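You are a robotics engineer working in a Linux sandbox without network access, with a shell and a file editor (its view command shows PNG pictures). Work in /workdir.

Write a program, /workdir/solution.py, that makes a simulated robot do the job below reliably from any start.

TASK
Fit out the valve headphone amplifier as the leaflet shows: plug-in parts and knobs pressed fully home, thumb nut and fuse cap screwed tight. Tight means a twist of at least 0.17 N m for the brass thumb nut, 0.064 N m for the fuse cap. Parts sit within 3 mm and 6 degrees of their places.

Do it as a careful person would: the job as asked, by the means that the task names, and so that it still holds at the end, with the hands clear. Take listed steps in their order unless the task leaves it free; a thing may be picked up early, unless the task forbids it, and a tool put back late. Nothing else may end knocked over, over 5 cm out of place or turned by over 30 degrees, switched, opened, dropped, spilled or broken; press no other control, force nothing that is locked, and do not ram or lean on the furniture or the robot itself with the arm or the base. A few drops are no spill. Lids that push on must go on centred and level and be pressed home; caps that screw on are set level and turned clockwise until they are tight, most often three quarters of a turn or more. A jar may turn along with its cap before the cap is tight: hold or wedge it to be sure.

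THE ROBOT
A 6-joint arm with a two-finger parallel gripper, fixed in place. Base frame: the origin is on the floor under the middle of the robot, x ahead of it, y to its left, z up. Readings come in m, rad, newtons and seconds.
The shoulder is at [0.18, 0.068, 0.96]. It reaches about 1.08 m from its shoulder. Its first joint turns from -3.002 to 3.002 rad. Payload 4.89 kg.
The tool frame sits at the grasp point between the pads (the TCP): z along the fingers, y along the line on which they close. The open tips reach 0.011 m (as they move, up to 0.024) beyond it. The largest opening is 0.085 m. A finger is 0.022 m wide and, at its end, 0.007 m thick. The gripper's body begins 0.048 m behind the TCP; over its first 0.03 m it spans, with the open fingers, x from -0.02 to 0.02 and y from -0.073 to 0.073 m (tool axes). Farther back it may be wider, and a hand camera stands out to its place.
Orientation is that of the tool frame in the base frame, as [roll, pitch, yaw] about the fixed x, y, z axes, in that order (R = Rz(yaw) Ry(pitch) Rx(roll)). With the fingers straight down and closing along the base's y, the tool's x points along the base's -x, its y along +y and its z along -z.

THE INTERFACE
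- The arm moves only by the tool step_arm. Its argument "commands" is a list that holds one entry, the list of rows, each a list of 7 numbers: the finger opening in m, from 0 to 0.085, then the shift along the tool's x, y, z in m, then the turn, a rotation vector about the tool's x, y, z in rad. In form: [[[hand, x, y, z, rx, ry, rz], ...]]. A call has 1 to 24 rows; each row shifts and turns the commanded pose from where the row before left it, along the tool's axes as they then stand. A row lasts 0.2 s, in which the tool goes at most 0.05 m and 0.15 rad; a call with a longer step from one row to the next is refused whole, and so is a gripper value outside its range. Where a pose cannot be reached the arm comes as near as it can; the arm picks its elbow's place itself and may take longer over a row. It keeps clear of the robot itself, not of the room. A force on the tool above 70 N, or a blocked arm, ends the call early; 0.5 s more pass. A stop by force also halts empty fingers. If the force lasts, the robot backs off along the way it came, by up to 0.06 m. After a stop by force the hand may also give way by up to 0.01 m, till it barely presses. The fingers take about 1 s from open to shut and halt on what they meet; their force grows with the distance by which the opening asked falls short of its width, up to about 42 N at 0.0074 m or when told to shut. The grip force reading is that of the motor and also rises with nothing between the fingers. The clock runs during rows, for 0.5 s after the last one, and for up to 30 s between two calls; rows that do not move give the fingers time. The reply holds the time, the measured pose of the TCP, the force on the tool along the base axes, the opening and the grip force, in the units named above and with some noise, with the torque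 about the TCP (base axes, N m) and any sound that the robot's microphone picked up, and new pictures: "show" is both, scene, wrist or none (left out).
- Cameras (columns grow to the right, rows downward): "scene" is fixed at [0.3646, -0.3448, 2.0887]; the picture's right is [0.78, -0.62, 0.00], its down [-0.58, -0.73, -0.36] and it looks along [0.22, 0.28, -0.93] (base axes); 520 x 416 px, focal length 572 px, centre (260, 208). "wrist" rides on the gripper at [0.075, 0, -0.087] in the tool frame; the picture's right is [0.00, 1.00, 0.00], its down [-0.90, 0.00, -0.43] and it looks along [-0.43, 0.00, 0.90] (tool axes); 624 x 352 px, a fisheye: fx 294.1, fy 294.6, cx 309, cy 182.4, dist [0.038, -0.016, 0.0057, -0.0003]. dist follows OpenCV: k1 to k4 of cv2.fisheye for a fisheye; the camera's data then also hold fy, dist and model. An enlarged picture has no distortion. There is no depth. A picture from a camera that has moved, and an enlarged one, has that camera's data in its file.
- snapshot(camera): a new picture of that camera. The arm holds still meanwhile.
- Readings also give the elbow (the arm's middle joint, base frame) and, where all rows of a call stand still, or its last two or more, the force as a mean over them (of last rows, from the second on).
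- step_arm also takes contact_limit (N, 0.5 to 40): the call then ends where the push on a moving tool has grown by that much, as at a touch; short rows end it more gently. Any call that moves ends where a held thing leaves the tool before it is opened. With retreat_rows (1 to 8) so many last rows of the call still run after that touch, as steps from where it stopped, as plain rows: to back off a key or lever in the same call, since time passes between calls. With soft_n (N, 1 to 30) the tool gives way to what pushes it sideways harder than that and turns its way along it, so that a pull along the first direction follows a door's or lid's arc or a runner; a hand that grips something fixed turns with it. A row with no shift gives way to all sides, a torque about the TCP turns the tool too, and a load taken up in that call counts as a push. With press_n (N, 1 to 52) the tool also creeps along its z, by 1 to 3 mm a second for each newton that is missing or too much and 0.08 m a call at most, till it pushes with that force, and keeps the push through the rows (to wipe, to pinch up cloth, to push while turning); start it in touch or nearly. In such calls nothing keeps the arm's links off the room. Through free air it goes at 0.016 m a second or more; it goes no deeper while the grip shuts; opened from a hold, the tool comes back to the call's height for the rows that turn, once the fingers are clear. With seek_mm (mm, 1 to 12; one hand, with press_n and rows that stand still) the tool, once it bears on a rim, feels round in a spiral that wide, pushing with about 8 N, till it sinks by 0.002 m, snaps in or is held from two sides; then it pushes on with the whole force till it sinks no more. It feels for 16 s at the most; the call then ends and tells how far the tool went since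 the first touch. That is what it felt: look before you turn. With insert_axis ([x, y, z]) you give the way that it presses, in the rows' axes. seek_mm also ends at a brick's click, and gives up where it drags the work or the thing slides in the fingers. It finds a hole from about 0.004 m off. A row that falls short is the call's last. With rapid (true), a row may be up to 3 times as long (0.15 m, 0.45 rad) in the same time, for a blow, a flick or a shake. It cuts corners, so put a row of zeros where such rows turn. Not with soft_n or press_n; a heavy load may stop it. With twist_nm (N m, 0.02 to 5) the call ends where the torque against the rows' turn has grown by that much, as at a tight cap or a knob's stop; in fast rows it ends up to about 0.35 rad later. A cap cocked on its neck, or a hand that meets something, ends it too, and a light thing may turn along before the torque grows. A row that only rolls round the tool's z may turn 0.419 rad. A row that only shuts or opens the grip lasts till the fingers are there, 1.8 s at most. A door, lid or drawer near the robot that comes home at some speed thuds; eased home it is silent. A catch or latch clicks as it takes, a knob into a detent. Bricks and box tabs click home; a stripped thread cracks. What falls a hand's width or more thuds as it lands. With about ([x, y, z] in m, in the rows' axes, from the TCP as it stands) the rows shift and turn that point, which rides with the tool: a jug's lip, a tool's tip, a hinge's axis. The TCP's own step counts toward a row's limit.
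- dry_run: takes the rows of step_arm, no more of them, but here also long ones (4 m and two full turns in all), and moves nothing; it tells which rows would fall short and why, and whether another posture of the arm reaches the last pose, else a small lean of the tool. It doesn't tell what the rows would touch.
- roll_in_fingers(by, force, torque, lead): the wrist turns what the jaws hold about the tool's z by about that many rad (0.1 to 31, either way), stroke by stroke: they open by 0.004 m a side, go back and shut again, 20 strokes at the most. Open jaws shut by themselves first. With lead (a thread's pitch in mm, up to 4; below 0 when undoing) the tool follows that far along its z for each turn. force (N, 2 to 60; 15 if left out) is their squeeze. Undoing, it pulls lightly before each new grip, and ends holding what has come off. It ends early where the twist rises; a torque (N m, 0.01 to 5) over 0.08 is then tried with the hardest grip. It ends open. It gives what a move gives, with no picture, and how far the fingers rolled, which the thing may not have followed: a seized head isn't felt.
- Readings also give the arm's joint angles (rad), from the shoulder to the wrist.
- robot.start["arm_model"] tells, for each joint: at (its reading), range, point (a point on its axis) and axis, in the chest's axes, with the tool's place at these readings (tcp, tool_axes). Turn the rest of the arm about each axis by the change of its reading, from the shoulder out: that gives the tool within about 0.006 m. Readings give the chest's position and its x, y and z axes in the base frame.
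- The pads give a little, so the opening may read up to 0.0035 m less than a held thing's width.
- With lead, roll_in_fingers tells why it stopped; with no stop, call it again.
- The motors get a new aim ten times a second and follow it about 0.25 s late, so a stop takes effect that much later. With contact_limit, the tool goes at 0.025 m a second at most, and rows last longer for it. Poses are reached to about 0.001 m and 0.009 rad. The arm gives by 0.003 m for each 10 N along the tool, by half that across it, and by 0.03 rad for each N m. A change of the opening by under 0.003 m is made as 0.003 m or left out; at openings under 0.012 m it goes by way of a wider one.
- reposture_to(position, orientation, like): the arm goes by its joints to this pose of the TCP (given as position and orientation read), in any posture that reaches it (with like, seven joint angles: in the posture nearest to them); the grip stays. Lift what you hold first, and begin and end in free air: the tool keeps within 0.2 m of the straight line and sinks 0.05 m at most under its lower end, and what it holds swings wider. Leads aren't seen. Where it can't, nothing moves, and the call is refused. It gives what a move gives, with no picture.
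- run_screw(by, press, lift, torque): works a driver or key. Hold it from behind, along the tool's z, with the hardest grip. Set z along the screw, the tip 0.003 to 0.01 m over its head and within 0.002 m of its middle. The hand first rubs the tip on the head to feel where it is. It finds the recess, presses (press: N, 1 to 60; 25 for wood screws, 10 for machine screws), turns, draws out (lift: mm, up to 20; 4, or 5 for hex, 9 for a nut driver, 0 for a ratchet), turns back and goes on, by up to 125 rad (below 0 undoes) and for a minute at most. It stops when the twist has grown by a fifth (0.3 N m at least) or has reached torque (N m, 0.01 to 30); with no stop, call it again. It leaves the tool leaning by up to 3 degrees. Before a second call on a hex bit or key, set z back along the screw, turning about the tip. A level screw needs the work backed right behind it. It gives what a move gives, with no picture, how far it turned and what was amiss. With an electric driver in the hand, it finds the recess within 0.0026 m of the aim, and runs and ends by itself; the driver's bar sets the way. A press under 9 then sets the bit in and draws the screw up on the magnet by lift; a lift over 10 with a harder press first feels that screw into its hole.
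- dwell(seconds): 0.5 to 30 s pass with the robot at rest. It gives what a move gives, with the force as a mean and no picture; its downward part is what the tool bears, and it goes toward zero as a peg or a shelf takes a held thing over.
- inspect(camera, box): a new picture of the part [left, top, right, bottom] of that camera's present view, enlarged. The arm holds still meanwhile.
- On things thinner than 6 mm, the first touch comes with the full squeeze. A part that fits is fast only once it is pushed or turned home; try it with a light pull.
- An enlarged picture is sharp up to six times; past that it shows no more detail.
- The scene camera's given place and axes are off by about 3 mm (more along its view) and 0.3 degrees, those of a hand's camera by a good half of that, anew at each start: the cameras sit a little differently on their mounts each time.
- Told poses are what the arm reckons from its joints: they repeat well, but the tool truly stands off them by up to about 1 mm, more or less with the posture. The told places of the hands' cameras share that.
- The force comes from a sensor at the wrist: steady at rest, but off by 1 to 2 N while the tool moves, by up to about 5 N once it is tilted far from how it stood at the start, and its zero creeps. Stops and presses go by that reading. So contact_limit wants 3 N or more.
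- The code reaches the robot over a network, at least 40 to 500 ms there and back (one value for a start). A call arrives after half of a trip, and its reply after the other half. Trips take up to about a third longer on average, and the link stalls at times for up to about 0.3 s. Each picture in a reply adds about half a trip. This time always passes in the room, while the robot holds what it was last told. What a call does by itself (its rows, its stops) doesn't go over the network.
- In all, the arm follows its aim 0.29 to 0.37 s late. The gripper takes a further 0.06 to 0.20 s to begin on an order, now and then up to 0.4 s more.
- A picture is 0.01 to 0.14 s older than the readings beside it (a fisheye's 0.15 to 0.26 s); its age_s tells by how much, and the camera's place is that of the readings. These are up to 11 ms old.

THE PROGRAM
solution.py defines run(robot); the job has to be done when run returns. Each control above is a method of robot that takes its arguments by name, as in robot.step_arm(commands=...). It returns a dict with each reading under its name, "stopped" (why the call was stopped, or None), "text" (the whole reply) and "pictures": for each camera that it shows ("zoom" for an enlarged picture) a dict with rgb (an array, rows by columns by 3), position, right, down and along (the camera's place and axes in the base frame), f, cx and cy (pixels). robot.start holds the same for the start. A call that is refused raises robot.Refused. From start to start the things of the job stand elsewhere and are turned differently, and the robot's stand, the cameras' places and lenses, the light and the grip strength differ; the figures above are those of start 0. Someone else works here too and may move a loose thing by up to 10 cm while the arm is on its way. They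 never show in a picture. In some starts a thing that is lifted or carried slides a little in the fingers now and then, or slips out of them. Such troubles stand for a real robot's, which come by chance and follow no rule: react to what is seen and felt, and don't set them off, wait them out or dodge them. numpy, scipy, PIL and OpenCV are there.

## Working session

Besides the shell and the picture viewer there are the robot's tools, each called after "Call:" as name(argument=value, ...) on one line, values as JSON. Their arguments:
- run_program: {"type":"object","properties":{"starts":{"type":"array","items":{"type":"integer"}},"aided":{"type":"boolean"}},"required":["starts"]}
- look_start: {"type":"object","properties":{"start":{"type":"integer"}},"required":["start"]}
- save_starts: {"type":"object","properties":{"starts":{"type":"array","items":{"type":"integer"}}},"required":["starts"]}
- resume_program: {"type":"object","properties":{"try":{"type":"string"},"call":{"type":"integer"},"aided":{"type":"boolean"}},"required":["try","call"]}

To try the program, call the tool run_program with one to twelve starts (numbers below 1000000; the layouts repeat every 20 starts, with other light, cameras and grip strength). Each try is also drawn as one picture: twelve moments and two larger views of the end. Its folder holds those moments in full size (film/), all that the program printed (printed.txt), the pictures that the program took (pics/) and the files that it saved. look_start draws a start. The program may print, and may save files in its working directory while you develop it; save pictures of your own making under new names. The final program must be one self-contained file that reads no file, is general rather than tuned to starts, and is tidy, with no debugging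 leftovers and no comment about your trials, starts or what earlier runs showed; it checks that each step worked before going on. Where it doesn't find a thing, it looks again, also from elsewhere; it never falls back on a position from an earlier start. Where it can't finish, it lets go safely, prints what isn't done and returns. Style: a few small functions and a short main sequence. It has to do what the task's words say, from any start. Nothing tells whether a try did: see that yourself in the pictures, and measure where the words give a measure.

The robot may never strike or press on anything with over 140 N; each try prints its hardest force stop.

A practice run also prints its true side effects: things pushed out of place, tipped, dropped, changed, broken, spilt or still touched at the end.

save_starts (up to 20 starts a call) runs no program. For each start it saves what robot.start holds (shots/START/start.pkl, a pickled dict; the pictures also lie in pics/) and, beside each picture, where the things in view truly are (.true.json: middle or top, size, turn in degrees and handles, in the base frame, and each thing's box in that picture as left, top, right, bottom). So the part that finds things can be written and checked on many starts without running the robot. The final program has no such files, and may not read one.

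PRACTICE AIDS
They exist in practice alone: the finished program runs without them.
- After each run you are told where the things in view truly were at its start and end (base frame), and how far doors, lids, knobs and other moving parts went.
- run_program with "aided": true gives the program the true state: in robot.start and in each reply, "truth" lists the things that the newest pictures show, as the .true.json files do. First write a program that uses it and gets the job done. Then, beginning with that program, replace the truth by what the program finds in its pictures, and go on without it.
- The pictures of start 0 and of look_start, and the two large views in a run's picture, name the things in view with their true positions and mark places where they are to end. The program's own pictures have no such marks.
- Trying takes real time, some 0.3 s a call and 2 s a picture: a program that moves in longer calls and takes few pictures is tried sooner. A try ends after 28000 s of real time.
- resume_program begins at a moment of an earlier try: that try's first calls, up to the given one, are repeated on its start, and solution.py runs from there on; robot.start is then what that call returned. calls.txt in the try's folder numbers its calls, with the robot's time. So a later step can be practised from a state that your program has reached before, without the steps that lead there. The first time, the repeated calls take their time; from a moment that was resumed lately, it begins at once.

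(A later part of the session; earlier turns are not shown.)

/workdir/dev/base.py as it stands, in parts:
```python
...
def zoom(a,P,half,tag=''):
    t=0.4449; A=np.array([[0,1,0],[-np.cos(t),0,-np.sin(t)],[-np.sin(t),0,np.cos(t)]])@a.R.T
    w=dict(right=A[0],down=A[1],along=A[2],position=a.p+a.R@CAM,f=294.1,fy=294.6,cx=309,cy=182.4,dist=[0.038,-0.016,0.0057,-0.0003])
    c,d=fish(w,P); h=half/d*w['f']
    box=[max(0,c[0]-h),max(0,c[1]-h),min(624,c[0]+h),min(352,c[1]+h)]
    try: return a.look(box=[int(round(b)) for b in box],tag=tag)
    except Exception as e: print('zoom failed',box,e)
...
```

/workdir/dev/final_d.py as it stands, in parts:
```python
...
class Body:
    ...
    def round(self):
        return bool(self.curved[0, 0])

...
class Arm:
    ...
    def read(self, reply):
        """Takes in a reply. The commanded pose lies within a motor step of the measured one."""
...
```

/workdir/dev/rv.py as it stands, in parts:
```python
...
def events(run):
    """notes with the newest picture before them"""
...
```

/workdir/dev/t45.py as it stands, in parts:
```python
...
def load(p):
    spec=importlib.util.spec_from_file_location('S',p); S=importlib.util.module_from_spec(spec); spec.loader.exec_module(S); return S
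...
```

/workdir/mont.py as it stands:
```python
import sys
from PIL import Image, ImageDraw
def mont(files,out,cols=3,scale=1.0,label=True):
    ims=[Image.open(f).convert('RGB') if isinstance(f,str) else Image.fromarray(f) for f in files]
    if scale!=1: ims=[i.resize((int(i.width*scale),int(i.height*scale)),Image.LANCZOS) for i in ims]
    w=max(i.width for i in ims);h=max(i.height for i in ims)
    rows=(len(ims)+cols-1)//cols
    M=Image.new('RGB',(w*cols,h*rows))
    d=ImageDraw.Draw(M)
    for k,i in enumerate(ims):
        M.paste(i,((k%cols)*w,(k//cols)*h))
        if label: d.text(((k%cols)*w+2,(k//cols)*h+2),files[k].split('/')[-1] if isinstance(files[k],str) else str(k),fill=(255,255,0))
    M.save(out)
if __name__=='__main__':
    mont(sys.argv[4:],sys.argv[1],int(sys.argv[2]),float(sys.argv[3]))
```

```bash
cd /workdir && cp dev/final_d.py solution.py && cd dev && for s in 243 247 256; do echo == $s; python3 rv.py 051_start$s 24 36 2>&1 | grep -E "hand|touch|seat|contact|done" | cut -c1-150; done; python3 - <<'E'
from rv import *
for s in (243,247,256):
    for e in events(f'051_start{s}'):
        if e['tag']=='hand': print(s,'slid',(e['seen']-e['held'])[:3,3].round(1))
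E
cd ..; python3 mont.py /tmp/m243.png 4 0.6 $(ls runs/047_start243/pics/*zoom.png | sed -n 10,17p) $(ls runs/047_start247/pics/*zoom.png | sed -n 10,15p)
```

```text
== 243
25 step 4 {'contact_limit': 15} t 67.7 [ 544.1 -250.2  798.2] F [-0.1, 0.1, -1.4] w 56.0  
    note hand {'name': 'transformer cover', 'score': 0.88, 'after': 0.89}
32 step 22 {'contact_limit': 4} t 85.0 [ 526.9 -637.5  828.6] F [-0.1, 0.4, 2.6] w 56.0  
    note touch {'gap': 0.4}
    note seat {'name': 'transformer cover', 'off': array([-0.52, -0.16,  0.4 ]), 'heard': ''}
    note done {'name': 'transformer cover', 'score': 0.85, 'after': 0.94, 'dz': -0.76}
== 247
25 step 4 {'contact_limit': 15} t 74.6 [ 322.5 -614.4  797.5] F [-0.4, -0.8, -1.4] w 56.0  
    note hand {'name': 'transformer cover', 'score': 0.89, 'after': 0.9}
31 step 22 {'contact_limit': 4} t 90.2 [ 440.9 -658.6  828.4] F [0.2, 0.3, -0.6] w 56.0  stopped in row 22: the force on the tool changed by as much a
    note touch {'gap': 0.15}
    note seat {'name': 'transformer cover', 'off': array([ 0.16, -0.56, -0.25]), 'heard': ''}
    note done {'name': 'transformer cover', 'score': 0.92, 'after': 0.93, 'dz': 0.22}
== 256
25 step 4 {'contact_limit': 15} t 75.0 [ 84.6 836.4 797.4] F [-0.4, 0.1, -0.5] w 56.0  
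    note hand {'name': 'transformer cover', 'score': 0.88, 'after': 0.91}
32 step 22 {'contact_limit': 4} t 94.2 [404.4 703.9 828.3] F [0.2, -0.1, 1.2] w 56.0  stopped in row 22: the force on the tool changed by as much as w
    note touch {'gap': 0.45}
    note seat {'name': 'transformer cover', 'off': array([ 0.39, -0.42,  0.45]), 'heard': ''}
    note done {'name': 'transformer cover', 'score': 0.9, 'after': 0.94, 'dz': 0.05}
243 slid [ 0.   0.  -0.3]
247 slid [ 0.  -0.   0.2]
256 slid [-0.   0.  -0.3]
```

View /tmp/m243.png

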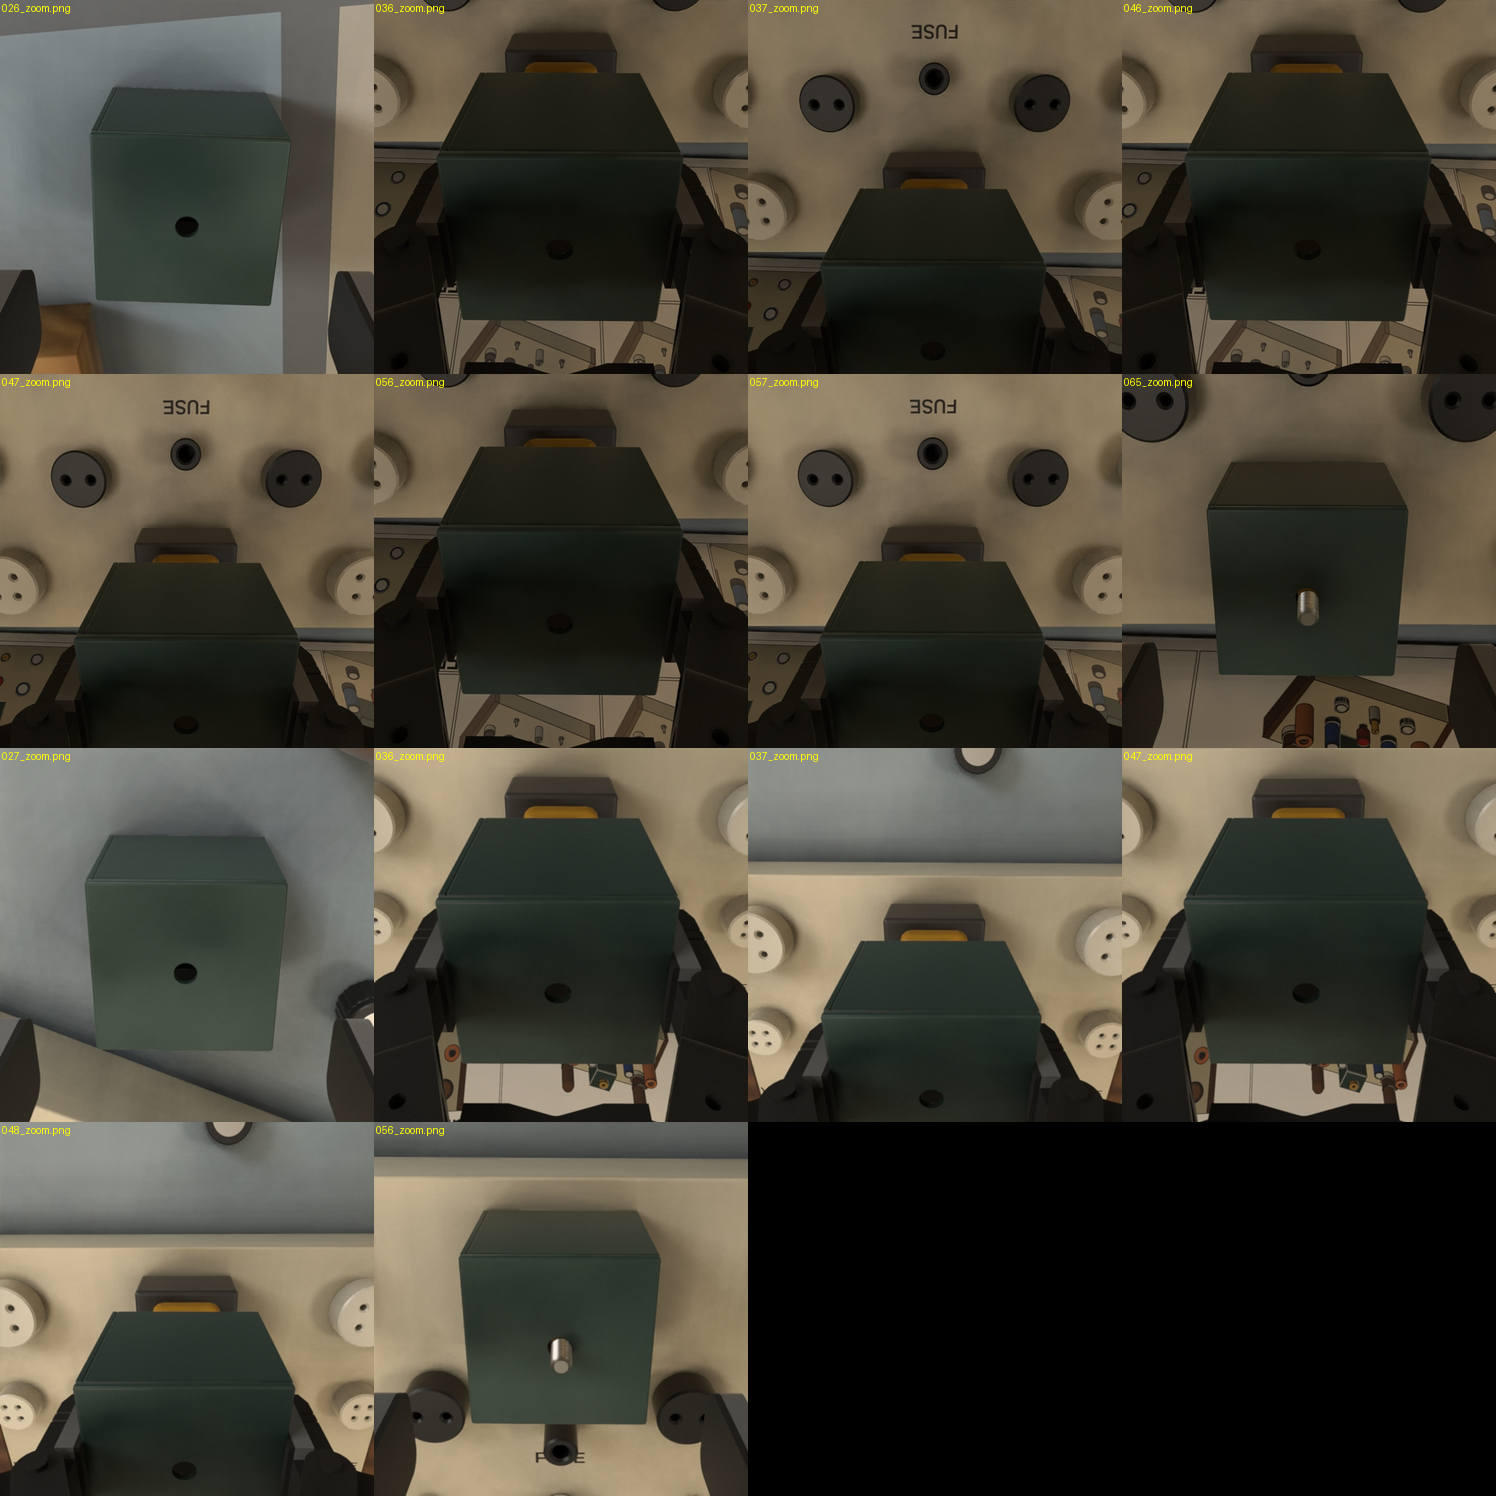

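```bash
cd /workdir && for s in 243 247; do echo == $s; awk 'NR>=25 && NR<=54 {printf "%s:%s(%.1f) ", $1, substr($4,1,1), $2-p} {p=$2}' runs/047_start$s/calls.txt; echo; done; for s in 240 241 242; do awk 'NR>=25 && NR<=37 {printf "%s:%s(%.1f) ", $1, substr($4,1,1), $2-p} {p=$2}' runs/047_start$s/calls.txt; echo; done; python3 - <<'E'
import json,glob,numpy as np
for s in (243,247):
    fs=sorted(glob.glob(f'/workdir/runs/047_start{s}/pics/*zoom.json'))[9:17]
    for f in fs:
        j=json.load(open(f)); print(s,f[-13:],np.round(np.array(j['position'])*1000,1))
for s in (243,247):
    fs=sorted(glob.glob(f'/workdir/runs/051_start{s}/pics/*zoom.json'))[9:17]
    for f in fs:
        j=json.load(open(f)); print('aided',s,f[-13:],np.round(np.array(j['position'])*1000,1))
E
```

```text
== 243
25:s(1.7) 26:s(7.0) 27:s(1.3) 28:s(1.1) 29:i(0.1) 30:i(0.9) 31:s(2.2) 32:s(2.6) 33:s(2.7) 34:s(1.7) 35:s(1.9) 36:s(1.1) 37:i(0.0) 38:i(0.8) 39:s(2.2) 40:s(2.7) 41:s(2.7) 42:s(1.7) 43:s(2.5) 44:s(1.1) 45:i(0.0) 46:i(0.7) 47:s(2.3) 48:s(5.1) 49:s(1.7) 50:s(1.7) 51:s(1.7) 52:i(0.0) 53:s(4.2) 54:i(0.0) 
== 247
25:s(2.0) 26:s(4.9) 27:s(1.4) 28:i(0.4) 29:i(1.1) 30:s(2.7) 31:s(3.0) 32:s(3.0) 33:s(2.1) 34:s(2.8) 35:s(1.4) 36:i(0.3) 37:i(1.2) 38:s(2.6) 39:s(5.4) 40:s(2.0) 41:s(2.0) 42:s(2.0) 43:i(0.3) 44:s(5.2) 45:i(0.3) 46:s(1.8) 47:s(2.0) 48:s(1.9) 49:s(2.0) 50:s(6.3) 51:s(1.4) 52:i(0.4) 53:i(0.7) 54:s(2.6) 
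25:s(1.8) 26:s(6.9) 27:s(1.5) 28:s(1.2) 29:i(0.3) 30:i(1.2) 31:s(2.5) 32:s(5.3) 33:s(1.8) 34:s(1.9) 35:s(1.9) 36:i(0.2) 37:s(5.0) 
25:s(2.0) 26:s(4.7) 27:s(1.4) 28:i(0.3) 29:i(1.2) 30:s(2.7) 31:s(5.6) 32:s(2.0) 33:s(1.7) 34:s(2.0) 35:i(0.4) 36:s(4.2) 37:i(0.3) 
25:s(1.7) 26:s(6.1) 27:s(1.2) 28:s(1.1) 29:i(0.1) 30:i(0.8) 31:s(2.3) 32:s(5.1) 33:s(1.8) 34:s(1.7) 35:s(1.7) 36:i(0.1) 37:s(4.5) 
243 026_zoom.json [ 495.8 -193.7  935. ]
243 036_zoom.json [ 473.6 -587.6  981.1]
243 037_zoom.json [ 473.6 -587.6  981.1]
243 046_zoom.json [ 473.9 -586.6  980.7]
243 047_zoom.json [ 473.9 -586.6  980.7]
243 056_zoom.json [ 473.3 -586.9  979.9]
243 057_zoom.json [ 473.3 -586.9  980. ]
243 065_zoom.json [ 473. -587.  985.]
247 027_zoom.json [ 253.6 -583.   934.5]
247 036_zoom.json [ 392.5 -601.1  980.1]
247 037_zoom.json [ 392.4 -601.1  980.1]
247 047_zoom.json [ 392.5 -600.6  979.7]
247 048_zoom.json [ 392.5 -600.6  979.7]
247 056_zoom.json [ 391.9 -601.8  984.2]
247 058_zoom.json [ 563.  -318.8  899.5]
247 067_zoom.json [ 393.  -601.7  987. ]
aided 243 026_zoom.json [ 495.3 -193.8  935.2]
aided 243 036_zoom.json [ 472.7 -587.7  981.2]
aided 243 037_zoom.json [ 472.7 -587.7  981.2]
aided 243 046_zoom.json [ 472.5 -587.3  985.8]
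aided 247 027_zoom.json [ 254.3 -583.8  934.3]
aided 247 036_zoom.json [ 391.2 -601.   979.9]
aided 247 037_zoom.json [ 391.1 -601.   979.9]
aided 247 046_zoom.json [ 392.5 -602.2  984.2]
```

```bash
cd /workdir && P=runs/050_start252/pics; python3 mont.py /tmp/m252.png 4 0.6 $P/{270,278,279,320,321,361,362,371}_zoom.png; awk 'NR>=244 && NR<=337 {printf "%s:%s(%.1f) ", $1, substr($4,1,1), $2-p} {p=$2}' runs/050_start252/calls.txt; cmp solution.py dev/final_d.py && echo same
```

```text
244:s(1.3) 245:s(1.1) 246:i(0.0) 247:i(1.0) 248:s(2.3) 249:s(1.6) 250:s(2.6) 251:s(1.5) 252:s(1.5) 253:s(1.4) 254:s(1.5) 255:s(1.5) 256:s(1.5) 257:s(1.4) 258:s(1.5) 259:s(1.5) 260:s(1.4) 261:s(1.5) 262:s(1.5) 263:s(1.4) 264:s(1.5) 265:s(1.5) 266:s(1.5) 267:s(1.4) 268:s(1.5) 269:s(1.5) 270:s(1.4) 271:s(1.5) 272:s(1.5) 273:s(1.5) 274:s(1.4) 275:s(1.5) 276:s(1.5) 277:s(1.4) 278:s(1.5) 279:s(1.5) 280:s(1.4) 281:s(1.5) 282:s(1.5) 283:s(1.6) 284:s(1.5) 285:s(1.1) 286:i(0.1) 287:i(0.9) 288:s(2.3) 289:s(1.5) 290:s(2.6) 291:s(1.5) 292:s(1.5) 293:s(1.4) 294:s(1.5) 295:s(1.5) 296:s(1.4) 297:s(1.5) 298:s(1.5) 299:s(1.5) 300:s(1.4) 301:s(1.5) 302:s(1.5) 303:s(1.5) 304:s(1.4) 305:s(1.5) 306:s(1.5) 307:s(1.4) 308:s(1.5) 309:s(1.5) 310:s(1.4) 311:s(1.5) 312:s(1.5) 313:s(1.4) 314:s(1.5) 315:s(1.5) 316:s(1.5) 317:s(1.4) 318:s(1.5) 319:s(1.5) 320:s(1.5) 321:s(1.4) 322:s(1.5) 323:s(1.6) 324:s(1.5) 325:s(2.3) 326:i(0.1) 327:i(1.0) 328:s(2.2) 329:s(1.6) 330:s(4.1) 331:s(1.8) 332:s(1.9) 333:s(1.6) 334:s(1.7) 335:s(1.7) 336:i(0.1) 337:s(3.6) same
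```

View /tmp/m252.png

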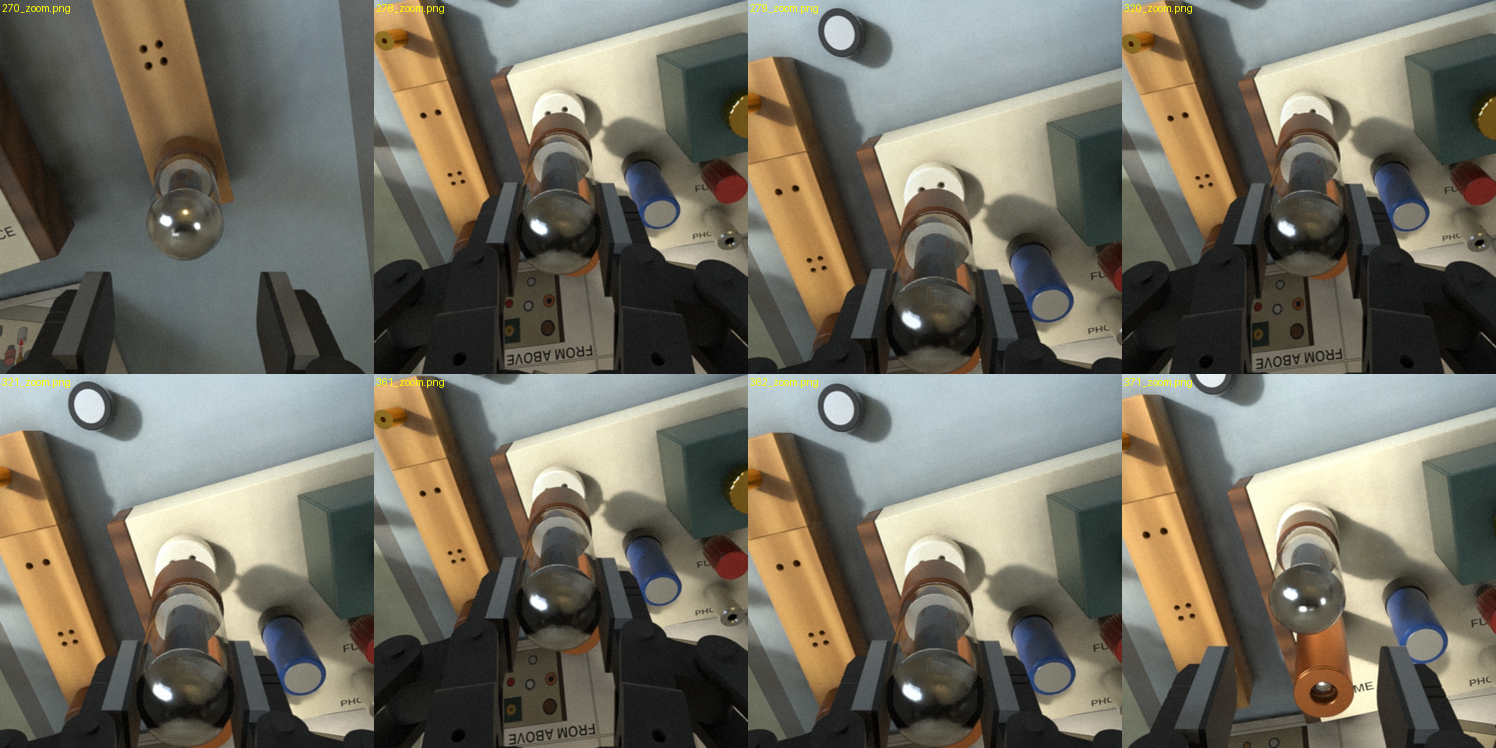

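```bash
cd /workdir && cat dev/exp_tight.py; grep roll_in runs/050_start252/calls.txt | tr '\n' ';'; echo; grep roll_in runs/050_start258/calls.txt | tr '\n' ';'; echo; tail -25 runs/048_start243/solution.py
```

```text
def run(robot):
    cap = robot.start["position"][2] < 0.85
    name = "fuse cap" if cap else "brass thumb nut"
    def yaw():
        r = robot.snapshot(camera="wrist")
        return [t["yaw"] for t in r["truth"] if t["name"] == name]
    out = [name, yaw()]
    for T in ((0.07, 0.1, 0.14, 0.2) if cap else (0.18, 0.22, 0.26, 0.26)):
        r = robot.roll_in_fingers(by=2, force=30, torque=T, lead=2.0 if cap else 1.0)
        out += ["| T", T, "rolled", r["fingers rolled"], "ok" if "asked for" in (r["stopped"] or "") else r["stopped"], r.get("heard", ""), yaw()]
    print(*out)
77 258.0 s roll_in_fingers;78 321.3 s roll_in_fingers;79 356.1 s roll_in_fingers;80 368.6 s roll_in_fingers;81 378.2 s roll_in_fingers;82 397.8 s roll_in_fingers;83 418.3 s roll_in_fingers;116 535.5 s roll_in_fingers;117 547.6 s roll_in_fingers;118 560.4 s roll_in_fingers;119 572.7 s roll_in_fingers;120 584.7 s roll_in_fingers;
51 183.4 s roll_in_fingers;52 247.6 s roll_in_fingers;53 282.9 s roll_in_fingers;54 295.8 s roll_in_fingers;55 309.6 s roll_in_fingers;56 322.1 s roll_in_fingers;57 334.2 s roll_in_fingers;90 447.3 s roll_in_fingers;91 459.5 s roll_in_fingers;92 472.1 s roll_in_fingers;93 484.8 s roll_in_fingers;94 496.8 s roll_in_fingers;


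def run(robot):
    arm, to_do = Arm(robot), list(LEAFLET)
    try:
        bench = Bench(arm)
        while to_do:
            fit_all(bench, to_do[0])
            to_do.pop(0)
    except Trouble as trouble:
        print(f"Stopped, as {trouble}. Not done: {', '.join(kind.name for kind in to_do)}.")
    arm.rise()


def run(robot):
    cap = robot.start["position"][2] < 0.85
    name = "fuse cap" if cap else "brass thumb nut"
    def yaw():
        r = robot.snapshot(camera="wrist")
        return [t["yaw"] for t in r["truth"] if t["name"] == name]
    out = [name, yaw()]
    for T in ((0.07, 0.1, 0.14, 0.2) if cap else (0.18, 0.22, 0.26, 0.26)):
        r = robot.roll_in_fingers(by=2, force=30, torque=T, lead=2.0 if cap else 1.0)
        out += ["| T", T, "rolled", r["fingers rolled"], "ok" if "asked for" in (r["stopped"] or "") else r["stopped"], r.get("heard", ""), yaw()]
    print(*out)
```

```bash
cd /workdir && cat dev/final_d.py dev/exp_tight.py > solution.py && wc -l solution.py
```

```text
1198 solution.py
```

Call:
resume_program(try="050_start252", call=83, aided=true)

```text
start 252: the program ran to its end; ended at 488 s after 9 calls; force stops 0; side effects: none; picture: runs/052_start252/film.png
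truly, at the start (base frame, m): amplifier chassis middle [0.479, -0.676, 0.797], turned 48.0 degrees; valve screen middle [0.647, -0.406, 0.778], turned 111.0 degrees; valve screen middle [0.785, -0.524, 0.778], turned -161.0 degrees; transformer cover middle [0.454, -0.421, 0.766], turned 119.0 degrees; fuse middle [0.555, -0.428, 0.778], turned -135.0 degrees; large valve middle [0.679, -0.552, 0.815], turned -135.0 degrees; small valve middle [0.636, -0.509, 0.796], turned -135.0 degrees; capacitor middle [0.595, -0.468, 0.791], turned -135.0 degrees; control knob middle [0.275, -0.671, 0.749], turned 64.0 degrees; large valve middle [0.375, -0.856, 0.815], turned -135.0 degrees; small valve middle [0.332, -0.813, 0.796], turned -135.0 degrees; capacitor middle [0.291, -0.772, 0.791], turned -135.0 degrees; control knob middle [0.308, -0.525, 0.749], turned -111.0 degrees; brass thumb nut middle [0.188, -0.753, 0.747], turned -79.0 degrees; fuse cap middle [0.369, -0.59, 0.752], turned 121.0 degrees; jack adapter middle [0.251, -0.732, 0.77], turned -135.0 degrees
truly, at the end (base frame, m): amplifier chassis middle [0.479, -0.676, 0.797], turned 48.0 degrees; valve screen middle [0.647, -0.406, 0.778], turned 111.0 degrees; valve screen middle [0.785, -0.524, 0.778], turned -161.0 degrees; transformer cover middle [0.442, -0.643, 0.816], turned 138.0 degrees; fuse middle [0.555, -0.428, 0.778], turned -135.0 degrees; large valve middle [0.679, -0.552, 0.815], turned -135.0 degrees; small valve middle [0.636, -0.509, 0.796], turned -135.0 degrees; capacitor middle [0.595, -0.468, 0.791], turned -135.0 degrees; control knob middle [0.275, -0.671, 0.749], turned 64.0 degrees; large valve middle [0.375, -0.856, 0.815], turned -135.0 degrees; small valve middle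 [0.332, -0.813, 0.796], turned -135.0 degrees; capacitor middle [0.291, -0.772, 0.791], turned -135.0 degrees; control knob middle [0.308, -0.525, 0.749], turned -111.0 degrees; brass thumb nut middle [0.442, -0.643, 0.85], turned -27.0 degrees; fuse cap middle [0.369, -0.59, 0.752], turned 121.0 degrees; jack adapter middle [0.251, -0.732, 0.77], turned -135.0 degrees
brass thumb nut [-26.0] | T 0.18 rolled 0.0 ok  [-26.0] | T 0.22 rolled 0.017 ok  [-26.0] | T 0.26 rolled 0.017 ok  [-26.0] | T 0.26 rolled 1.012 ok  [-27.0]
```

Call:
resume_program(try="050_start258", call=94, aided=true)

```text
start 258: the program ran to its end; ended at 546 s after 9 calls; force stops 0; side effects: none; picture: runs/053_start258/film.png
truly, at the start (base frame, m): amplifier chassis middle [0.542, -0.63, 0.797], turned -137.0 degrees; valve screen middle [0.538, -0.382, 0.778], turned 69.0 degrees; valve screen middle [0.624, -0.261, 0.778], turned 55.0 degrees; transformer cover middle [0.568, -0.298, 0.766], turned -129.0 degrees; fuse middle [0.59, -0.392, 0.778], turned -135.0 degrees; large valve middle [0.714, -0.516, 0.815], turned -135.0 degrees; small valve middle [0.672, -0.474, 0.796], turned -135.0 degrees; capacitor middle [0.631, -0.433, 0.791], turned -135.0 degrees; control knob middle [0.779, -0.436, 0.749], turned 171.0 degrees; large valve middle [0.41, -0.82, 0.815], turned -135.0 degrees; small valve middle [0.368, -0.778, 0.796], turned -135.0 degrees; capacitor middle [0.327, -0.737, 0.791], turned -135.0 degrees; control knob middle [0.389, -0.581, 0.749], turned -163.0 degrees; brass thumb nut middle [0.409, -0.442, 0.747], turned 180.0 degrees; fuse cap middle [0.444, -0.542, 0.752], turned 100.0 degrees; jack adapter middle [0.286, -0.697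, 0.77], turned -135.0 degrees
truly, at the end (base frame, m): amplifier chassis middle [0.542, -0.63, 0.797], turned -137.0 degrees; valve screen middle [0.538, -0.382, 0.778], turned 69.0 degrees; valve screen middle [0.624, -0.261, 0.778], turned 55.0 degrees; transformer cover middle [0.576, -0.666, 0.816], turned -47.0 degrees; large valve middle [0.714, -0.516, 0.815], turned -135.0 degrees; small valve middle [0.672, -0.474, 0.796], turned -135.0 degrees; capacitor middle [0.631, -0.433, 0.791], turned -135.0 degrees; control knob middle [0.779, -0.436, 0.749], turned 171.0 degrees; large valve middle [0.41, -0.82, 0.815], turned -135.0 degrees; small valve middle [0.368, -0.778, 0.796], turned -135.0 degrees; capacitor middle [0.327, -0.737, 0.791], turned -135.0 degrees; control knob middle [0.389, -0.581, 0.749], turned -163.0 degrees; brass thumb nut middle [0.577, -0.666, 0.85], turned 170.0 degrees; fuse cap middle [0.533, -0.62, 0.816], turned 100.0 degrees; jack adapter middle [0.286, -0.697, 0.77], turned -135.0 degrees; amplifier leaflet middle [0.685, -0.783, 0.873], turned -136.0 degrees
fuse cap [100.0] | T 0.07 rolled 0.017 ok  [101.0] | T 0.1 rolled 0.017 ok  [101.0] | T 0.14 rolled 0.017 ok  [99.0] | T 0.2 rolled 0.017 ok  [100.0]
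```

```bash
cd /workdir && cp dev/final_d.py solution.py && cmp solution.py runs/050_start259/solution.py && cmp solution.py runs/047_start240/solution.py && echo "final file = the one tried on 240-259" && python3 -c "import ast;ast.parse(open('solution.py').read())" && grep -nE "DEV|LOG|open\(|pickle|truth" solution.py
```

```text
final file = the one tried on 240-259
```

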